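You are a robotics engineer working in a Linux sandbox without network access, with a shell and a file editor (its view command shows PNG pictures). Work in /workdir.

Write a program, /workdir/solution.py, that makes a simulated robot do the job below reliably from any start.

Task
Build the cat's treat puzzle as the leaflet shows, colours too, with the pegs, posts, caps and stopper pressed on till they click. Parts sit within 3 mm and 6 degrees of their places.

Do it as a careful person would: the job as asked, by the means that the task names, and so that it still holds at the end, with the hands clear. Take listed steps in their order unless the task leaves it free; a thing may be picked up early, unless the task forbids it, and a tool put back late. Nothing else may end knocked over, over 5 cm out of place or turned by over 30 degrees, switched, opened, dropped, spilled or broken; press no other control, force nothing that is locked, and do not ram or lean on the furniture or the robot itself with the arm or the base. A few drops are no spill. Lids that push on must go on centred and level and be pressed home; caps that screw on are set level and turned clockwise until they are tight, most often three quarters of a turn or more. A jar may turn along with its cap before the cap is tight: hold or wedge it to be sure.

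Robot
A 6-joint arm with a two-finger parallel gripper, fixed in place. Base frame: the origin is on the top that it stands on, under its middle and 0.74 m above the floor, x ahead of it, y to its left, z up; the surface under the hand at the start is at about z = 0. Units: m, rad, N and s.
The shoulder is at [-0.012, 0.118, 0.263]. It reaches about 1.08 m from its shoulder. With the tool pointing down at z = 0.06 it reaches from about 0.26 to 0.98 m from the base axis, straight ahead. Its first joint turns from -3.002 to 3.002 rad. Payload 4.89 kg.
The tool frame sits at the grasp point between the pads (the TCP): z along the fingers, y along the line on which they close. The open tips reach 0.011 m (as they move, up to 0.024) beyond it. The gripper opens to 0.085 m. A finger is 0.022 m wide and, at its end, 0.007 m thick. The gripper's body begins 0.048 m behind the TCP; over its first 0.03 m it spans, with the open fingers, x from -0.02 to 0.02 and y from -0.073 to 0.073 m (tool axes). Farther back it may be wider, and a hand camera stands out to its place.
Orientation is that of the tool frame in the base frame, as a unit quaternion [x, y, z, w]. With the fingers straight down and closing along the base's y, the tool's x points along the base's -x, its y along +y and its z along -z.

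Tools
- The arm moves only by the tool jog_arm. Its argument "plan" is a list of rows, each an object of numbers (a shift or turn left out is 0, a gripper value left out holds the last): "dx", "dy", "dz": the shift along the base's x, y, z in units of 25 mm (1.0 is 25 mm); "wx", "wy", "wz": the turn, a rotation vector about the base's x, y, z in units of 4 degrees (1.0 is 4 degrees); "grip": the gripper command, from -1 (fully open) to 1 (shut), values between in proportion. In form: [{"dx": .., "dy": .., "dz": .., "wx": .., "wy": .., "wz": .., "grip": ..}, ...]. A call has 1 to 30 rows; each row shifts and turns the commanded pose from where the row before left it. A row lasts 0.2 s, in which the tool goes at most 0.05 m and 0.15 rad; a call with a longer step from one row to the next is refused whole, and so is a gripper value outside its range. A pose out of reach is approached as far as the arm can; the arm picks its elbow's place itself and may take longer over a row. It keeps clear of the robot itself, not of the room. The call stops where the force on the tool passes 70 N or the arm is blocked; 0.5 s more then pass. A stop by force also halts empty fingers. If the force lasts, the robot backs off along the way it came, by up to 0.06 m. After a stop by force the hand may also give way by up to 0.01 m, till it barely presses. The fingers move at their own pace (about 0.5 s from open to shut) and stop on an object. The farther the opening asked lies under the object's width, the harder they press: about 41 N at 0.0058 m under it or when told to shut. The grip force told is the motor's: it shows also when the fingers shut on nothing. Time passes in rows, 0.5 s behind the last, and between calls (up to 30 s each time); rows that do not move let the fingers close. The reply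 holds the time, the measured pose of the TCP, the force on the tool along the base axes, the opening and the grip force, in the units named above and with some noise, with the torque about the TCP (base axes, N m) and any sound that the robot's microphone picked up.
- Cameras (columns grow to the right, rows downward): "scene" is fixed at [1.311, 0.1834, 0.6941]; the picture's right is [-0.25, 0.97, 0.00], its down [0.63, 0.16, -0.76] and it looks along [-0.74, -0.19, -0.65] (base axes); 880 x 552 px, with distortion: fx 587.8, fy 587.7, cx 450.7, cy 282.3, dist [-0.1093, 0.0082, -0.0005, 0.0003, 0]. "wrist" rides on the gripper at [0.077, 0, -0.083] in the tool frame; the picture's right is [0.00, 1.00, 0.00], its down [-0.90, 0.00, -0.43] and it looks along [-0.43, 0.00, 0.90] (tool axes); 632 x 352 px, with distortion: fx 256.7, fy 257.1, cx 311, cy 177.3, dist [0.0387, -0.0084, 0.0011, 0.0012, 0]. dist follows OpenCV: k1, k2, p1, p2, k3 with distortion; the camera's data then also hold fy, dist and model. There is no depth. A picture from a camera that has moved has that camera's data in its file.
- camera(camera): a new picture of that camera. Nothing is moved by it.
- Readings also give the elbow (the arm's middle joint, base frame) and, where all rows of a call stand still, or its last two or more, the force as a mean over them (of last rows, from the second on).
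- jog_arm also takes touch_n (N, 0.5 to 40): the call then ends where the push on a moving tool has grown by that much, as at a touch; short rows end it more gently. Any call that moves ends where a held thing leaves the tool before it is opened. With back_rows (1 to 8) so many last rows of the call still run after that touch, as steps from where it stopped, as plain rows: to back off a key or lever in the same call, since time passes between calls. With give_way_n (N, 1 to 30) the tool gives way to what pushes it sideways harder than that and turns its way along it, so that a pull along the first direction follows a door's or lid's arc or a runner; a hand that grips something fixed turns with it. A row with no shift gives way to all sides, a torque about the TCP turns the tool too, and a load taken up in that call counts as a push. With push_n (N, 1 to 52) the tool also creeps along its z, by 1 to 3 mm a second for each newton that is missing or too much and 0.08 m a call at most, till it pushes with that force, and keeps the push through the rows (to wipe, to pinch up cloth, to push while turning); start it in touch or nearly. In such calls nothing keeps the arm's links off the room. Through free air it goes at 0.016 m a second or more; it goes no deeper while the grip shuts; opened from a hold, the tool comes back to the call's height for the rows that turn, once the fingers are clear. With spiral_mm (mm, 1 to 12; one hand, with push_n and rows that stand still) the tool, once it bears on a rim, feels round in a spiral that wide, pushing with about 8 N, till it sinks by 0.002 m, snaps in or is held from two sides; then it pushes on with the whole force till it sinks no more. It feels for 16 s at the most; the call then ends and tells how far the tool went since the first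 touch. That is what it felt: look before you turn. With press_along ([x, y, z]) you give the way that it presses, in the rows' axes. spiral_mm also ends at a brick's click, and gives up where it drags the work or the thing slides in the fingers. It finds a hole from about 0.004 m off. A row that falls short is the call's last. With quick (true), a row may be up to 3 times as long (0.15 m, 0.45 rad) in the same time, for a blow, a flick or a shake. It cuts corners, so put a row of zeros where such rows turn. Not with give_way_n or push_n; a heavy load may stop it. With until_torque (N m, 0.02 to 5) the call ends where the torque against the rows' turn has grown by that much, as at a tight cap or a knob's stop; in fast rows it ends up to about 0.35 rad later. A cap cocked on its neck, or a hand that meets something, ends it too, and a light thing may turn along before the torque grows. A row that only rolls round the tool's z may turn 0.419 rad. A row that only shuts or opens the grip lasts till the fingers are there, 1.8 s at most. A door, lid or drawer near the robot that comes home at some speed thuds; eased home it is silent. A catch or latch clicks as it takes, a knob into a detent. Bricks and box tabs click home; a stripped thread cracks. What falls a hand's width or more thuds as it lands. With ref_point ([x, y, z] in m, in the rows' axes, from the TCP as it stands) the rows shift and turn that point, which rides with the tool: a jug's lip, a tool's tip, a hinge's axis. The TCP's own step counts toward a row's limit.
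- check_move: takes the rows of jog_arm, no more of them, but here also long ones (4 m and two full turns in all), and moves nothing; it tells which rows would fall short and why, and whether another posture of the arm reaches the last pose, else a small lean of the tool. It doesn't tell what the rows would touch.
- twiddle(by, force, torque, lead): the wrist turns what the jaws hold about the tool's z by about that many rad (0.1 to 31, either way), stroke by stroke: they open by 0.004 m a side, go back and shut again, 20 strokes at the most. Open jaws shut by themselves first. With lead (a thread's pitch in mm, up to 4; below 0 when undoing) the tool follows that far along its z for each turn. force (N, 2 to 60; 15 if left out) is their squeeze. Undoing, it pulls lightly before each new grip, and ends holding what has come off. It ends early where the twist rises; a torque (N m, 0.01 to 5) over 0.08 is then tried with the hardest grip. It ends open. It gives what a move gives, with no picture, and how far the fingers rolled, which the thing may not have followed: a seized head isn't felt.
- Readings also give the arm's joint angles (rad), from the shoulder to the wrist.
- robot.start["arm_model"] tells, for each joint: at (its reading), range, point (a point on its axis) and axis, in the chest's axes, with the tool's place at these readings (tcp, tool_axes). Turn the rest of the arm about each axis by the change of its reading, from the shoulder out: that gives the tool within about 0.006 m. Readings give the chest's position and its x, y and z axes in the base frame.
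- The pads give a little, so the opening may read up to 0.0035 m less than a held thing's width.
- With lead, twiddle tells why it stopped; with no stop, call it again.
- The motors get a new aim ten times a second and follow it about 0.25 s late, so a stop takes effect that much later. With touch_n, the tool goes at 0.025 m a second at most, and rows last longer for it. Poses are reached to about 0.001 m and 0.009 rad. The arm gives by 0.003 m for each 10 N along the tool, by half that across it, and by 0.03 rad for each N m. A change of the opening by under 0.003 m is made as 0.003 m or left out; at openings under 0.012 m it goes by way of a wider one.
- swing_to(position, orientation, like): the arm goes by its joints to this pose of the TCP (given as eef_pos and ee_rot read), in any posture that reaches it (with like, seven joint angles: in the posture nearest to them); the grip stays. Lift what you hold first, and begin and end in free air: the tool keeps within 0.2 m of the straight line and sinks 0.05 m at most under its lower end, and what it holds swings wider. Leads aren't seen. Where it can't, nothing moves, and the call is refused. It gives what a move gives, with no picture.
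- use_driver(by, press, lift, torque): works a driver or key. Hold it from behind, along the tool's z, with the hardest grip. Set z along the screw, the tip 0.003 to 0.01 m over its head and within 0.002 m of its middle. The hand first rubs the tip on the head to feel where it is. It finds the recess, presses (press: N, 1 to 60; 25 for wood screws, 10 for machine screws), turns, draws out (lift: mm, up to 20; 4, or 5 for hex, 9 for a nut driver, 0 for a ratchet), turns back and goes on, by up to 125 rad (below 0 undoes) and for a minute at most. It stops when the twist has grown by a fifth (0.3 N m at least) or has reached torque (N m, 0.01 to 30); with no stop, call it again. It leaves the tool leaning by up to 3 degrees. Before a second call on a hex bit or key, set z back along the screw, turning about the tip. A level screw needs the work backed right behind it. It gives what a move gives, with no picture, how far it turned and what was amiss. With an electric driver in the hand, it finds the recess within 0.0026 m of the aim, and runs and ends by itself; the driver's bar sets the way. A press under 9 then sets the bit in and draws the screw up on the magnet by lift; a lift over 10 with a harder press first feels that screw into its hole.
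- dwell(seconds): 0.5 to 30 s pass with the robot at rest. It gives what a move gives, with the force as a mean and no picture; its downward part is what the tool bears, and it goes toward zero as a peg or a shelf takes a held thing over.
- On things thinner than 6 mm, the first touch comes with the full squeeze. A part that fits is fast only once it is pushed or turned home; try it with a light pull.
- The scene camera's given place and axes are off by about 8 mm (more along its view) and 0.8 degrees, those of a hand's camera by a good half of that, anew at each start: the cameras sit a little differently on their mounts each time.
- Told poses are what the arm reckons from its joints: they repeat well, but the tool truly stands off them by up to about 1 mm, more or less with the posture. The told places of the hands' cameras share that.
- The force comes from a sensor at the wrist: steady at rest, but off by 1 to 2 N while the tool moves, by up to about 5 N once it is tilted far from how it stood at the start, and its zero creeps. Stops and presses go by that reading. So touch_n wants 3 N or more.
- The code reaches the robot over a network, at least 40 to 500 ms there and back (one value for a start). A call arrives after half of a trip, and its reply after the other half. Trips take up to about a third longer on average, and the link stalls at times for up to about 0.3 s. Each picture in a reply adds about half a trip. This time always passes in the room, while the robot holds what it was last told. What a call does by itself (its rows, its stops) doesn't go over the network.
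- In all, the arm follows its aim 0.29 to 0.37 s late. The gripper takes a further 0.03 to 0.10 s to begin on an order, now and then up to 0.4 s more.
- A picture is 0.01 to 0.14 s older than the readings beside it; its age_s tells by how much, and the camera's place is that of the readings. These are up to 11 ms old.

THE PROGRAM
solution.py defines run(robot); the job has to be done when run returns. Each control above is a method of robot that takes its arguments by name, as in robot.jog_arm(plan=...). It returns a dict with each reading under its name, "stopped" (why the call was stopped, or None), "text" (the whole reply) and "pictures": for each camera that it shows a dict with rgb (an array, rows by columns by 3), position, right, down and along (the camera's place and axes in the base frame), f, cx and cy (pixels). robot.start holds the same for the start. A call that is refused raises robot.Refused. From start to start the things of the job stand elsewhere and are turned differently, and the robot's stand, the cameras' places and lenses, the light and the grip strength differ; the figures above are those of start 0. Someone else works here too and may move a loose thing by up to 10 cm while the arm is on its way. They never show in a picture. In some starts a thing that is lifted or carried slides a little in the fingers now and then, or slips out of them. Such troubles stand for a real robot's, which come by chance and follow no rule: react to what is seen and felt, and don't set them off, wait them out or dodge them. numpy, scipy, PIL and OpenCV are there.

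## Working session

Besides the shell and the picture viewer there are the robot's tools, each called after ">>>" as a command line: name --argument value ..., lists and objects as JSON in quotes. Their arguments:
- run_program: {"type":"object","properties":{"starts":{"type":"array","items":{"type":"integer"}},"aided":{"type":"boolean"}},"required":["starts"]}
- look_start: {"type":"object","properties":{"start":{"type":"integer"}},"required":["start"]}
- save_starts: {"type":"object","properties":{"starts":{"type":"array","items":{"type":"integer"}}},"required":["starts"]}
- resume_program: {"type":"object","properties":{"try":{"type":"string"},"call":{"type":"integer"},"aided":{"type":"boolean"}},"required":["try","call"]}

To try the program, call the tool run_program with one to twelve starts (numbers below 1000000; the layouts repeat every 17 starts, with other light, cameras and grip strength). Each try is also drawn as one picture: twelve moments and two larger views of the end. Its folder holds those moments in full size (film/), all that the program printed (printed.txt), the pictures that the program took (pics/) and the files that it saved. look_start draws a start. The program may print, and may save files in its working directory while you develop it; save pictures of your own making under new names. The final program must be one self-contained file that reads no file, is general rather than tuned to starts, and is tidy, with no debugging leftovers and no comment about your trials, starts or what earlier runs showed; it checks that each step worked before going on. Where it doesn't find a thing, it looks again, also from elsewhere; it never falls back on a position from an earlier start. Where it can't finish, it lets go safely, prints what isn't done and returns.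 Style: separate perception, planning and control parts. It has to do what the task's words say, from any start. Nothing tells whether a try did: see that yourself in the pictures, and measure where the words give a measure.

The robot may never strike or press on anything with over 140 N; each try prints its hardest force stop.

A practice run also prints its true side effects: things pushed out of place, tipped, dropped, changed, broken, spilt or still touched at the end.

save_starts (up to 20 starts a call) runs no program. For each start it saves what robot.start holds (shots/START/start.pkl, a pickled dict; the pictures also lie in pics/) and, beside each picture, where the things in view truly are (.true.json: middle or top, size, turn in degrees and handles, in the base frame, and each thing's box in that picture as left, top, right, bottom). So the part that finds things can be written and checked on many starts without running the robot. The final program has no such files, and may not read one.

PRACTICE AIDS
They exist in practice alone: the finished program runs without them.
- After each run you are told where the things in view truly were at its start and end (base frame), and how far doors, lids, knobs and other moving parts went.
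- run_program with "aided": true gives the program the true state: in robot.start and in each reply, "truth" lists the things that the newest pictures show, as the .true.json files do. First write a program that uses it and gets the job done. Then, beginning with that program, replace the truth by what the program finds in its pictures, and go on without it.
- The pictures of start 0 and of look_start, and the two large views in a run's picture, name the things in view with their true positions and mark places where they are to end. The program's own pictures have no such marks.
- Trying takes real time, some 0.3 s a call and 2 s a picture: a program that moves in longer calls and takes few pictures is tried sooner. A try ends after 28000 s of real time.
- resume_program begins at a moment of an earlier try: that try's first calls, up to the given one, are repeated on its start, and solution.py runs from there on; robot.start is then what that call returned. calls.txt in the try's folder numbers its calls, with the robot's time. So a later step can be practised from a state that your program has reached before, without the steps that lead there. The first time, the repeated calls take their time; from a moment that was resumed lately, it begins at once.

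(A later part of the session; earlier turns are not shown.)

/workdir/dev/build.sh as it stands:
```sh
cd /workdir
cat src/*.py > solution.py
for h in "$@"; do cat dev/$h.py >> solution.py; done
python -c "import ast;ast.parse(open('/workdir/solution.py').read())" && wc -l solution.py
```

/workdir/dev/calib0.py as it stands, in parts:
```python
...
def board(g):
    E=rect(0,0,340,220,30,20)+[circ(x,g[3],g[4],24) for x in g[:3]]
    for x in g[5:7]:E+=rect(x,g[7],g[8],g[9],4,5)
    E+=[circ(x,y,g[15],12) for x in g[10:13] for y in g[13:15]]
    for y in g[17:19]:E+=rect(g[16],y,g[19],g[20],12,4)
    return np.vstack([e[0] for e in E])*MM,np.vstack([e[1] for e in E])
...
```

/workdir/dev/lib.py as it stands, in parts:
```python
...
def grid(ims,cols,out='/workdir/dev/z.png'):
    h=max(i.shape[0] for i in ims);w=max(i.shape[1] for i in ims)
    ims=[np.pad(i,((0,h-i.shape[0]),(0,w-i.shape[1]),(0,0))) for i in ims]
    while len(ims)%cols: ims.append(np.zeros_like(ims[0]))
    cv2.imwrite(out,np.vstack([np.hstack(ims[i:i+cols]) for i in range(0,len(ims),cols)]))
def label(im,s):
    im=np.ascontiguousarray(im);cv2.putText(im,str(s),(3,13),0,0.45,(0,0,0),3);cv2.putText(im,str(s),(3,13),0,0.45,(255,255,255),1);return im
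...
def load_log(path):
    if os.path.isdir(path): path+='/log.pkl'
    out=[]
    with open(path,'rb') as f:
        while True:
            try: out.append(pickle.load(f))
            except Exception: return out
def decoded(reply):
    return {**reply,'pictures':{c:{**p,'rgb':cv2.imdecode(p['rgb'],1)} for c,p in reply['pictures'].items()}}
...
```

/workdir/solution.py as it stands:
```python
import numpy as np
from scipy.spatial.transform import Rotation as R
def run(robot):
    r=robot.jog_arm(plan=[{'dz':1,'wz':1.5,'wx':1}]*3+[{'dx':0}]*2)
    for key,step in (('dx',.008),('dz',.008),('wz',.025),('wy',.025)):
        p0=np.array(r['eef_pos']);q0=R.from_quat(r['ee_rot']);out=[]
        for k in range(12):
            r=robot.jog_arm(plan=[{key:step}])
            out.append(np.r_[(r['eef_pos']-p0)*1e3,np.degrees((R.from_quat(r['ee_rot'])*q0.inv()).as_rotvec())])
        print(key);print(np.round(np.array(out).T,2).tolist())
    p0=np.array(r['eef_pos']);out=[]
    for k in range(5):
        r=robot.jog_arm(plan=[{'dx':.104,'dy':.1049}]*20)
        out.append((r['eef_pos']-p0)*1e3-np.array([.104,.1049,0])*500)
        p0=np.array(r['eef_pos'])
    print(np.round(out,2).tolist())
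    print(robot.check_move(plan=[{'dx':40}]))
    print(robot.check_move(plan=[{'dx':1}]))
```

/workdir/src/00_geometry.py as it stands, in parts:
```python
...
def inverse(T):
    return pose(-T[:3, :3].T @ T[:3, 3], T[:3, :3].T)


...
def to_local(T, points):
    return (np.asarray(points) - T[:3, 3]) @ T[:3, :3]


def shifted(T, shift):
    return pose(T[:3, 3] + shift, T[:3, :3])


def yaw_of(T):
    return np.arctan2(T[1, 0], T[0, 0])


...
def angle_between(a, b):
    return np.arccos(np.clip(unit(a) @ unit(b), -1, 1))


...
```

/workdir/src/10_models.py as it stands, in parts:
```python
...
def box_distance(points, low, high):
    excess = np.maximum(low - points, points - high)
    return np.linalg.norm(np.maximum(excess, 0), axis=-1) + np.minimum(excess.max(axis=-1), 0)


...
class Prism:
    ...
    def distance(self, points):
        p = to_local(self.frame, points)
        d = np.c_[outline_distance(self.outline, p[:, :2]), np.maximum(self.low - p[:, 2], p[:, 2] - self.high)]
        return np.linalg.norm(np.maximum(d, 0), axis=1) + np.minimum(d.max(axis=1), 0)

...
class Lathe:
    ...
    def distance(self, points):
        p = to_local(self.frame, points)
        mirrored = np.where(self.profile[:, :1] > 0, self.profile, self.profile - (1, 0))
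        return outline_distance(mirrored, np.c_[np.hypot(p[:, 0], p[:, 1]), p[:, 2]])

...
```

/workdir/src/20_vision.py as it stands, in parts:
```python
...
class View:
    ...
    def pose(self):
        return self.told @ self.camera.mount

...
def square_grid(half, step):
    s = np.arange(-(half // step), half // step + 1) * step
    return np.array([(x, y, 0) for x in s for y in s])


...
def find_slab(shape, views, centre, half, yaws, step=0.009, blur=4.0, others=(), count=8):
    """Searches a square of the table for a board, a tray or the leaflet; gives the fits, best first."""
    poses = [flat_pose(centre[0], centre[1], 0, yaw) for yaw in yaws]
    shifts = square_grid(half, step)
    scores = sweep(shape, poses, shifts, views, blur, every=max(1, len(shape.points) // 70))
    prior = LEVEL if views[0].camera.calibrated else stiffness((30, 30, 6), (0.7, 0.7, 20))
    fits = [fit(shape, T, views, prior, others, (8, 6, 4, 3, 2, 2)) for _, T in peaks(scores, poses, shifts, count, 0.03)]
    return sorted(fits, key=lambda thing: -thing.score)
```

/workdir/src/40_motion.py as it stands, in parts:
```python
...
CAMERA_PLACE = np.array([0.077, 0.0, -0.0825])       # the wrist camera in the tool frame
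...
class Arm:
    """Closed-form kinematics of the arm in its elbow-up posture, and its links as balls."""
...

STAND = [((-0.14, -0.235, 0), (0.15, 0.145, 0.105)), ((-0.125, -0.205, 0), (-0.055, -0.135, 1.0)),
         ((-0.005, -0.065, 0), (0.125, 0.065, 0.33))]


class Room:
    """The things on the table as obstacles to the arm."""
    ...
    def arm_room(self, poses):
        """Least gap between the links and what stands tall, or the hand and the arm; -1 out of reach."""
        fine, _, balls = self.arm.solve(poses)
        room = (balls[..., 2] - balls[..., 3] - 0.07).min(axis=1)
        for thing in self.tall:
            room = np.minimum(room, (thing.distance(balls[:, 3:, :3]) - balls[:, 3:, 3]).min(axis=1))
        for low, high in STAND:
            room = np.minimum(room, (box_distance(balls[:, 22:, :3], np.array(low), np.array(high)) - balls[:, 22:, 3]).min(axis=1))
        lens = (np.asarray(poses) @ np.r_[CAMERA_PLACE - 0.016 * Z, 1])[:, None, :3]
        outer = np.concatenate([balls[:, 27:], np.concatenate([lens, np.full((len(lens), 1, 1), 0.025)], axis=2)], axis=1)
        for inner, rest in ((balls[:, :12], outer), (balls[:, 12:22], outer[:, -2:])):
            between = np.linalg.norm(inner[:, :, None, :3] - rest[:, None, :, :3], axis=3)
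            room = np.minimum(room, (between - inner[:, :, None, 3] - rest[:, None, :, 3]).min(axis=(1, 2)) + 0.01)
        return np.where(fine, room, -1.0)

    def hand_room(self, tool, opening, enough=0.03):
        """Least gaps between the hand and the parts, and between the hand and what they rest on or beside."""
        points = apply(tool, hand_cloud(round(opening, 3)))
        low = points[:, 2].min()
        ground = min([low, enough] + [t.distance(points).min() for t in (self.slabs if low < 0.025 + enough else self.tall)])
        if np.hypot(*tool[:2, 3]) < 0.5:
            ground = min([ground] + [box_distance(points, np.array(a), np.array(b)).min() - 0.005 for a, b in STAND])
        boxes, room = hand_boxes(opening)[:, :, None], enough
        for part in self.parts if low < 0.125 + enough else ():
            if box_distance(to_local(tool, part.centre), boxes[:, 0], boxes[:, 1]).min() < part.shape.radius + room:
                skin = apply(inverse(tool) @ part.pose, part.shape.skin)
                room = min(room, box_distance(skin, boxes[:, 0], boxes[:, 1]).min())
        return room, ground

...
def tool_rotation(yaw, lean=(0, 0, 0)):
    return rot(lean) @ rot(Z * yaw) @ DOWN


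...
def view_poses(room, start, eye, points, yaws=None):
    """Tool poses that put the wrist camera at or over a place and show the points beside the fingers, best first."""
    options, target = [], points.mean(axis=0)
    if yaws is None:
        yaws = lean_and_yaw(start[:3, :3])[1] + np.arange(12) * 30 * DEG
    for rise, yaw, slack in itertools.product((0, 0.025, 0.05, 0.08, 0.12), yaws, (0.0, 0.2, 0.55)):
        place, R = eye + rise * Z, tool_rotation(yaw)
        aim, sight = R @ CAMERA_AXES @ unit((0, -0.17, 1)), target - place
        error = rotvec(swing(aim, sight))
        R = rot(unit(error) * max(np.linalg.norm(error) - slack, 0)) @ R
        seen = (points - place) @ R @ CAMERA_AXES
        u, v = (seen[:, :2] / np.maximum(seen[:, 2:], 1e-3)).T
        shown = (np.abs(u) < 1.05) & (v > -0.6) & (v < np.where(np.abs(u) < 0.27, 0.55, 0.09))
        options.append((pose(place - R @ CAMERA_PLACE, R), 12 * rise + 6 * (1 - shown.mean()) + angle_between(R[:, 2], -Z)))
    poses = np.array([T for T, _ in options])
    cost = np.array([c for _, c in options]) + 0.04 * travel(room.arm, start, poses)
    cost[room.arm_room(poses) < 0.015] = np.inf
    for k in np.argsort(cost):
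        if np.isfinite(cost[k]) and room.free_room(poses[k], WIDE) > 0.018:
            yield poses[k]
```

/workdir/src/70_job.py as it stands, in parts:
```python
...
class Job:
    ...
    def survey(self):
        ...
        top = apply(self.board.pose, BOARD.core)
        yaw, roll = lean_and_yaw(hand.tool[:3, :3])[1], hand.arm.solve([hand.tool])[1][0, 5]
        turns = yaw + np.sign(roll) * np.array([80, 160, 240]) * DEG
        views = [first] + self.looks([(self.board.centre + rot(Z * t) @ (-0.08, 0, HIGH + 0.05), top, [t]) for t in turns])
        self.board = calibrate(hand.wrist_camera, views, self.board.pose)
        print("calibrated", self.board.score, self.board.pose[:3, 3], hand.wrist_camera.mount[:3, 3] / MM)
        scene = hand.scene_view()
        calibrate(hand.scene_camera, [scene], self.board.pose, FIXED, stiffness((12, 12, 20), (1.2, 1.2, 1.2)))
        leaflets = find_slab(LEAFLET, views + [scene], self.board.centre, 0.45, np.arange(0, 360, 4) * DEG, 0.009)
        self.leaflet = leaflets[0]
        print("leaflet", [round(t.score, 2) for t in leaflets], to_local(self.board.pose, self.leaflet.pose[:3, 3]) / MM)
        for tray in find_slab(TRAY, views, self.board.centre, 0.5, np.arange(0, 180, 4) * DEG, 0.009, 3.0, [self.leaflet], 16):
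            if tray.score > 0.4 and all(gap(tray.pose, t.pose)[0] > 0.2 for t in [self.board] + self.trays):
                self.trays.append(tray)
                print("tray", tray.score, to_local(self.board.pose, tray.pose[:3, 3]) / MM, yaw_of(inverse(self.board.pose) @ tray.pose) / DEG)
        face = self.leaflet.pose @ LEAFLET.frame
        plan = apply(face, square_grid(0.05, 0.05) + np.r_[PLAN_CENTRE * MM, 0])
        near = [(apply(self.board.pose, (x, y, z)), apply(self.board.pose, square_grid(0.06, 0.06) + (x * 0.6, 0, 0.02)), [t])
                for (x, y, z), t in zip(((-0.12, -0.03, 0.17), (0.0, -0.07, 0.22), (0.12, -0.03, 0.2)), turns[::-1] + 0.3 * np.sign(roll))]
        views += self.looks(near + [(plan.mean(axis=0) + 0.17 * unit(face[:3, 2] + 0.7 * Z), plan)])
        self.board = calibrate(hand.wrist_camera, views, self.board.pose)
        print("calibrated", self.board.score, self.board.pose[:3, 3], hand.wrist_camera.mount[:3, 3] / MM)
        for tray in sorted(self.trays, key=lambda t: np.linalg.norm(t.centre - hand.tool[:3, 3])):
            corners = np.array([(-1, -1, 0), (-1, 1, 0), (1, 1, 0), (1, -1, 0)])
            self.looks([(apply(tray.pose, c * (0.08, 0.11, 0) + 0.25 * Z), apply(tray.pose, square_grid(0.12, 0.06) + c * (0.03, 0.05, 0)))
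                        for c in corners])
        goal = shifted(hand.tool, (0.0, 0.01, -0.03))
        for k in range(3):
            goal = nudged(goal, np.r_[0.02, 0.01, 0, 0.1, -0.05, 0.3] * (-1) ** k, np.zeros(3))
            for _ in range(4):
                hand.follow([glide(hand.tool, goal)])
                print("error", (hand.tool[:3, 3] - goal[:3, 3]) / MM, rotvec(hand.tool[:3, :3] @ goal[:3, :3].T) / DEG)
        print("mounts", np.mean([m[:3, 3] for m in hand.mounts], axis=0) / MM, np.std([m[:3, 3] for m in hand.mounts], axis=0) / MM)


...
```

```bash
cd /workdir; cut -c1-620 runs/011_start5/printed.txt
```

```text
dx
[[0.0, 0.0, 0.0, 0.9, 0.9, 0.9, 1.3, 1.3, 2.1, 2.0, 2.0, 2.0], [-0.1, -0.1, -0.1, -0.8, -0.8, -0.8, 0.2, 0.2, -0.5, -0.4, -0.4, -0.4], [0.1, 0.1, 0.1, -0.2, -0.2, -0.2, 0.1, 0.1, 0.1, 0.0, 0.0, 0.0], [-0.02, -0.02, -0.02, -0.02, -0.11, -0.02, -0.11, -0.02, -0.11, -0.11, -0.11, -0.02], [0.12, 0.12, 0.12, 0.12, -0.01, 0.12, -0.01, 0.12, -0.01, -0.01, -0.01, 0.12], [-0.1, -0.1, -0.1, -0.1, -0.11, -0.1, -0.11, -0.1, -0.11, -0.11, -0.11, -0.1]]
dz
[[0.0, 0.0, 0.0, 0.1, 0.1, 0.1, 0.1, 0.1, 0.0, 0.0, 0.0, 0.0], [0.0, 0.0, 0.0, 0.1, 0.1, 0.1, 0.1, 0.1, 0.2, 0.2, 0.2, 0.2], [0.0, 0.0, 0.0, 1.1, 1.1, 1.1, 1.1, 1.1, 2.0, 2.0, 1.9, 1.9], [0.0, 0.0, -0.09, -0.09, 0.0, 0.0, 0.0, 0.0, -0.09, 0.0, 0.0, 0.0], [0.0, 0.0, -0.13, -0.13, 0.0, 0.0, 0.0, 0.0, -0.13, 0.0, 0.0, 0.0], [0.0, 0.0, -0.01, -0.01, 0.0, 0.0, 0.0, 0.0, -0.01, 0.0, 0.0, 0.0]]
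wz
[[0.0, 0.1, 0.1, 0.1, 0.1, 0.1, 0.1, 0.1, 0.1, 0.1, 0.1, 0.4], [0.0, 0.0, 0.0, 0.0, 0.0, 0.0, 0.0, 0.0, 0.0, 0.0, 0.0, -0.2], [0.0, 0.1, 0.0, 0.0, 0.0, 0.0, 0.0, 0.0, 0.0, 0.0, 0.0, 0.9], [0.0, -0.11, 0.0, 0.0, 0.0, 0.0, 0.01, 0.01, 0.01, 0.01, 0.01, -0.1], [0.0, -0.08, -0.06, -0.06, -0.06, -0.06, -0.11, -0.11, -0.11, -0.11, -0.11, -0.06], [0.0, 0.56, 0.56, 0.56, 0.56, 0.56, 1.03, 1.03, 1.03, 1.03, 1.03, 1.51]]
wy
[[0.0, 0.0, 0.0, 0.0, 0.1, 0.2, 0.2, 0.2, 0.2, 0.2, 0.2, 0.2], [0.0, 0.0, 0.0, 0.0, 0.0, 0.1, 0.1, 0.1, 0.1, 0.1, 0.1, 0.0], [0.0, 0.0, 0.0, 0.0, 0.0, -0.1, -0.1, -0.1, 0.0, -0.1, 0.0, -0.1], [0.11, 0.11, 0.11, 0.11, -0.23, -0.23, -0.23, -0.23, -0.23, -0.23, -0.23, 0.16], [0.02, 0.02, 0.02, 0.02, 0.66, 0.66, 0.66, 0.66, 0.66, 0.66, 0.66, 1.08], [-0.0, -0.0, -0.0, -0.0, 0.07, 0.07, 0.07, 0.07, 0.07, 0.07, 0.07, -0.0]]
[[0.3, -0.05, -0.5], [-0.7, -0.65, 0.2], [0.7, -0.55, 0.1], [-0.6, -0.15, -0.4], [-0.4, -0.95, -0.1]]
{'stopped': None, 'text': 'would fall short: row 1 (row 1: joint 3 at its end (1 is at the shoulder); short by 0.808 m and 0.0 rad; no clear posture reaches the last pose from here)', 'would fall short': 'row 1 (row 1: joint 3 at its end (1 is at the shoulder); short by 0.808 m and 0.0 rad; no clear posture reaches the last pose from here)', 'truth': [{'name': 'cat puzzle board', 'centre': [0.502, -0.423, 0.011], 'size': [0.34, 0.22, 0.022], 'yaw': 86.0, 'tilt': 0, 'foot_top_z': [0.0, 0.022]}, {'name': 'treat cup', 'centre': [0.44, -0.803, 0.035], 'size': [0.042, 0.042, 0.034], 'yaw': 148.0, 'tilt': 0, 'foot_top_
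{'stopped': None, 'text': 'every row is in reach', 'every row is in reach': '', 'truth': [{'name': 'cat puzzle board', 'centre': [0.502, -0.423, 0.011], 'size': [0.34, 0.22, 0.022], 'yaw': 86.0, 'tilt': 0, 'foot_top_z': [0.0, 0.022]}, {'name': 'treat cup', 'centre': [0.44, -0.803, 0.035], 'size': [0.042, 0.042, 0.034], 'yaw': 148.0, 'tilt': 0, 'foot_top_z': [0.018, 0.052]}, {'name': 'red cup cover', 'centre': [0.335, -0.747, 0.031], 'size': [0.044, 0.044, 0.026], 'yaw': 11.0, 'tilt': 0, 'foot_top_z': [0.018, 0.044]}, {'name': 'treat cup', 'centre': [0.449, -0.74, 0.035], 'size': [0.042, 0.042, 0.034], 'yaw': 89.0
```

```bash
cd /workdir
python - <<'E'
p='/workdir/src/20_vision.py';s=open(p).read()
s=s.replace('''    shifts = square_grid(half, step)
    scores''','''    shifts = square_grid(half, step)
    for other in others:
        shifts = shifts[other.distance(shifts + poses[0][:3, 3]) > (0.01 if shape is LEAFLET else 0.08)]
    scores''')
open(p,'w').write(s)
p='/workdir/src/40_motion.py';s=open(p).read()
s=s.replace('''STAND = [((-0.14, -0.235, 0), (0.15, 0.145, 0.105)), ((-0.125, -0.205, 0), (-0.055, -0.135, 1.0)),
         ((-0.005, -0.065, 0), (0.125, 0.065, 0.33))]
''','''# The robot's stand: its plate, its pole and the arm's foot, as boxes.
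STAND = np.array([((-0.14, -0.235, 0), (0.15, 0.145, 0.105)), ((-0.125, -0.205, 0), (-0.055, -0.135, 1.0)),
                  ((-0.005, -0.065, 0), (0.125, 0.065, 0.33))])
POLE, POLE_RADIUS = np.array([-0.09, -0.17]), 0.026
''')
s=s.replace('''            room = np.minimum(room, (box_distance(balls[:, 22:, :3], np.array(low), np.array(high)) - balls[:, 22:, 3]).min(axis=1))
''','''            room = np.minimum(room, (box_distance(balls[:, 22:, :3], low, high) - balls[:, 22:, 3]).min(axis=1))
        room = np.minimum(room, (np.linalg.norm(balls[..., :2] - POLE, axis=2) - balls[..., 3] - POLE_RADIUS).min(axis=1))
''')
s=s.replace("box_distance(points, np.array(a), np.array(b))","box_distance(points, a, b)")
s=s.replace('''    for rise, yaw, slack in itertools.product((0, 0.025, 0.05, 0.08, 0.12), yaws, (0.0, 0.2, 0.55)):
        place, R = eye + rise * Z, tool_rotation(yaw)
''','''    dodges = [rise * Z for rise in (0, 0.025, 0.05, 0.08, 0.12)] + [sign * 0.05 * a + 0.02 * Z for a in (X, Y) for sign in (1, -1)]
    for dodge, yaw, slack in itertools.product(dodges, yaws, (0.0, 0.2, 0.55)):
        place, R = eye + dodge, tool_rotation(yaw)
''')
s=s.replace("options.append((pose(place - R @ CAMERA_PLACE, R), 12 * rise + 6 * (1 - shown.mean()) + angle_between(R[:, 2], -Z)))",
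"cost = 12 * np.linalg.norm(dodge) + 6 * (1 - shown.mean()) + angle_between(R[:, 2], -Z)\n        options.append((pose(place - R @ CAMERA_PLACE, R), cost))")
open(p,'w').write(s)
p='/workdir/src/70_job.py';s=open(p).read()
a=s.index("        for tray in find_slab(TRAY");b=s.index("        face = self.leaflet")
s=s[:a]+'''        for _ in range(2):
            tray = find_slab(TRAY, views, self.board.centre, 0.5, np.arange(0, 180, 4) * DEG, 0.009, 3.0, self.room().slabs)[0]
            self.trays.append(tray)
            print("tray", round(tray.score, 2), to_local(self.board.pose, tray.pose[:3, 3]) / MM, round(yaw_of(inverse(self.board.pose) @ tray.pose) / DEG))
'''+s[b:]
a=s.index("        goal = shifted(hand.tool, (0.0");b=s.index("\n\ndef run")
s=s[:a]+s[b:]
s=s.replace('[round(t.score, 2) for t in leaflets]','np.array([t.score for t in leaflets])').replace("np.arange(0, 360, 4) * DEG, 0.009)\n        self.leaflet","np.arange(0, 360, 4) * DEG, others=[self.board])\n        self.leaflet")
open(p,'w').write(s)
E
cat > dev/a.py <<'E'
exec(open('/workdir/dev/lib.py').read())
L=load_log('runs/009_start5');ims=[]
for i,(n,a,r) in enumerate(L):
    if n=='camera' and a['camera']=='wrist': ims.append(label(cv2.resize(decoded(r)['pictures']['wrist']['rgb'][:,:,::-1],None,fx=.65,fy=.65,interpolation=cv2.INTER_AREA),i))
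grid(ims,4)
r=L[0][2];arm=Arm(r['arm_model'],np.array(r['chest position']))
L=load_log('runs/009_start1')
for i in (22,24,25,29):
    r=L[i][2];print(Room(arm,[]).arm_room([pose(r['eef_pos'],Rotation.from_quat(r['ee_rot']).as_matrix())])*1e3)
E
python dev/a.py
```

```text
[47.28]
[-3.19]
[6.2]
[-3.59]
```

View /workdir/dev/z.png

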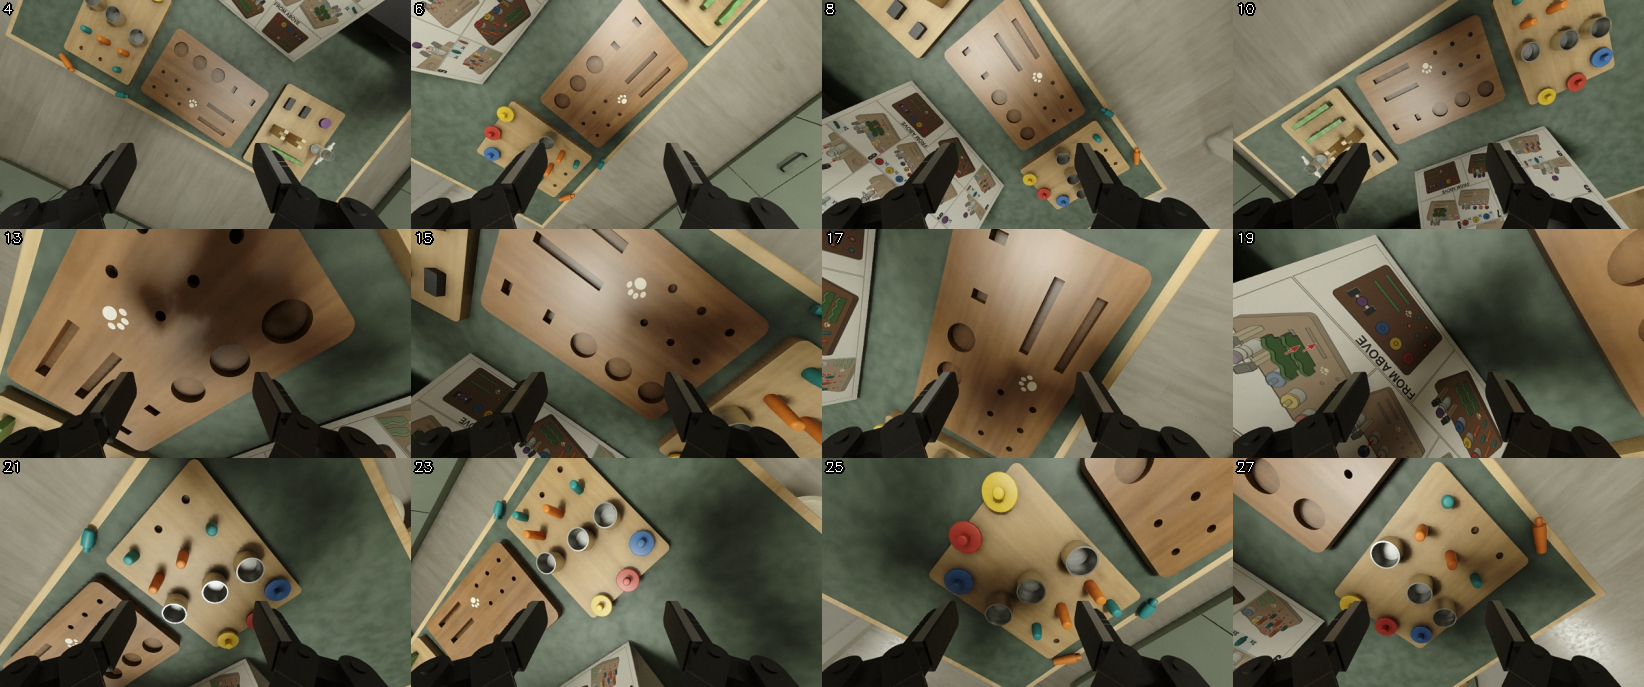

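```bash
cd /workdir; sh dev/build.sh hook
```

```text
1230 solution.py
```

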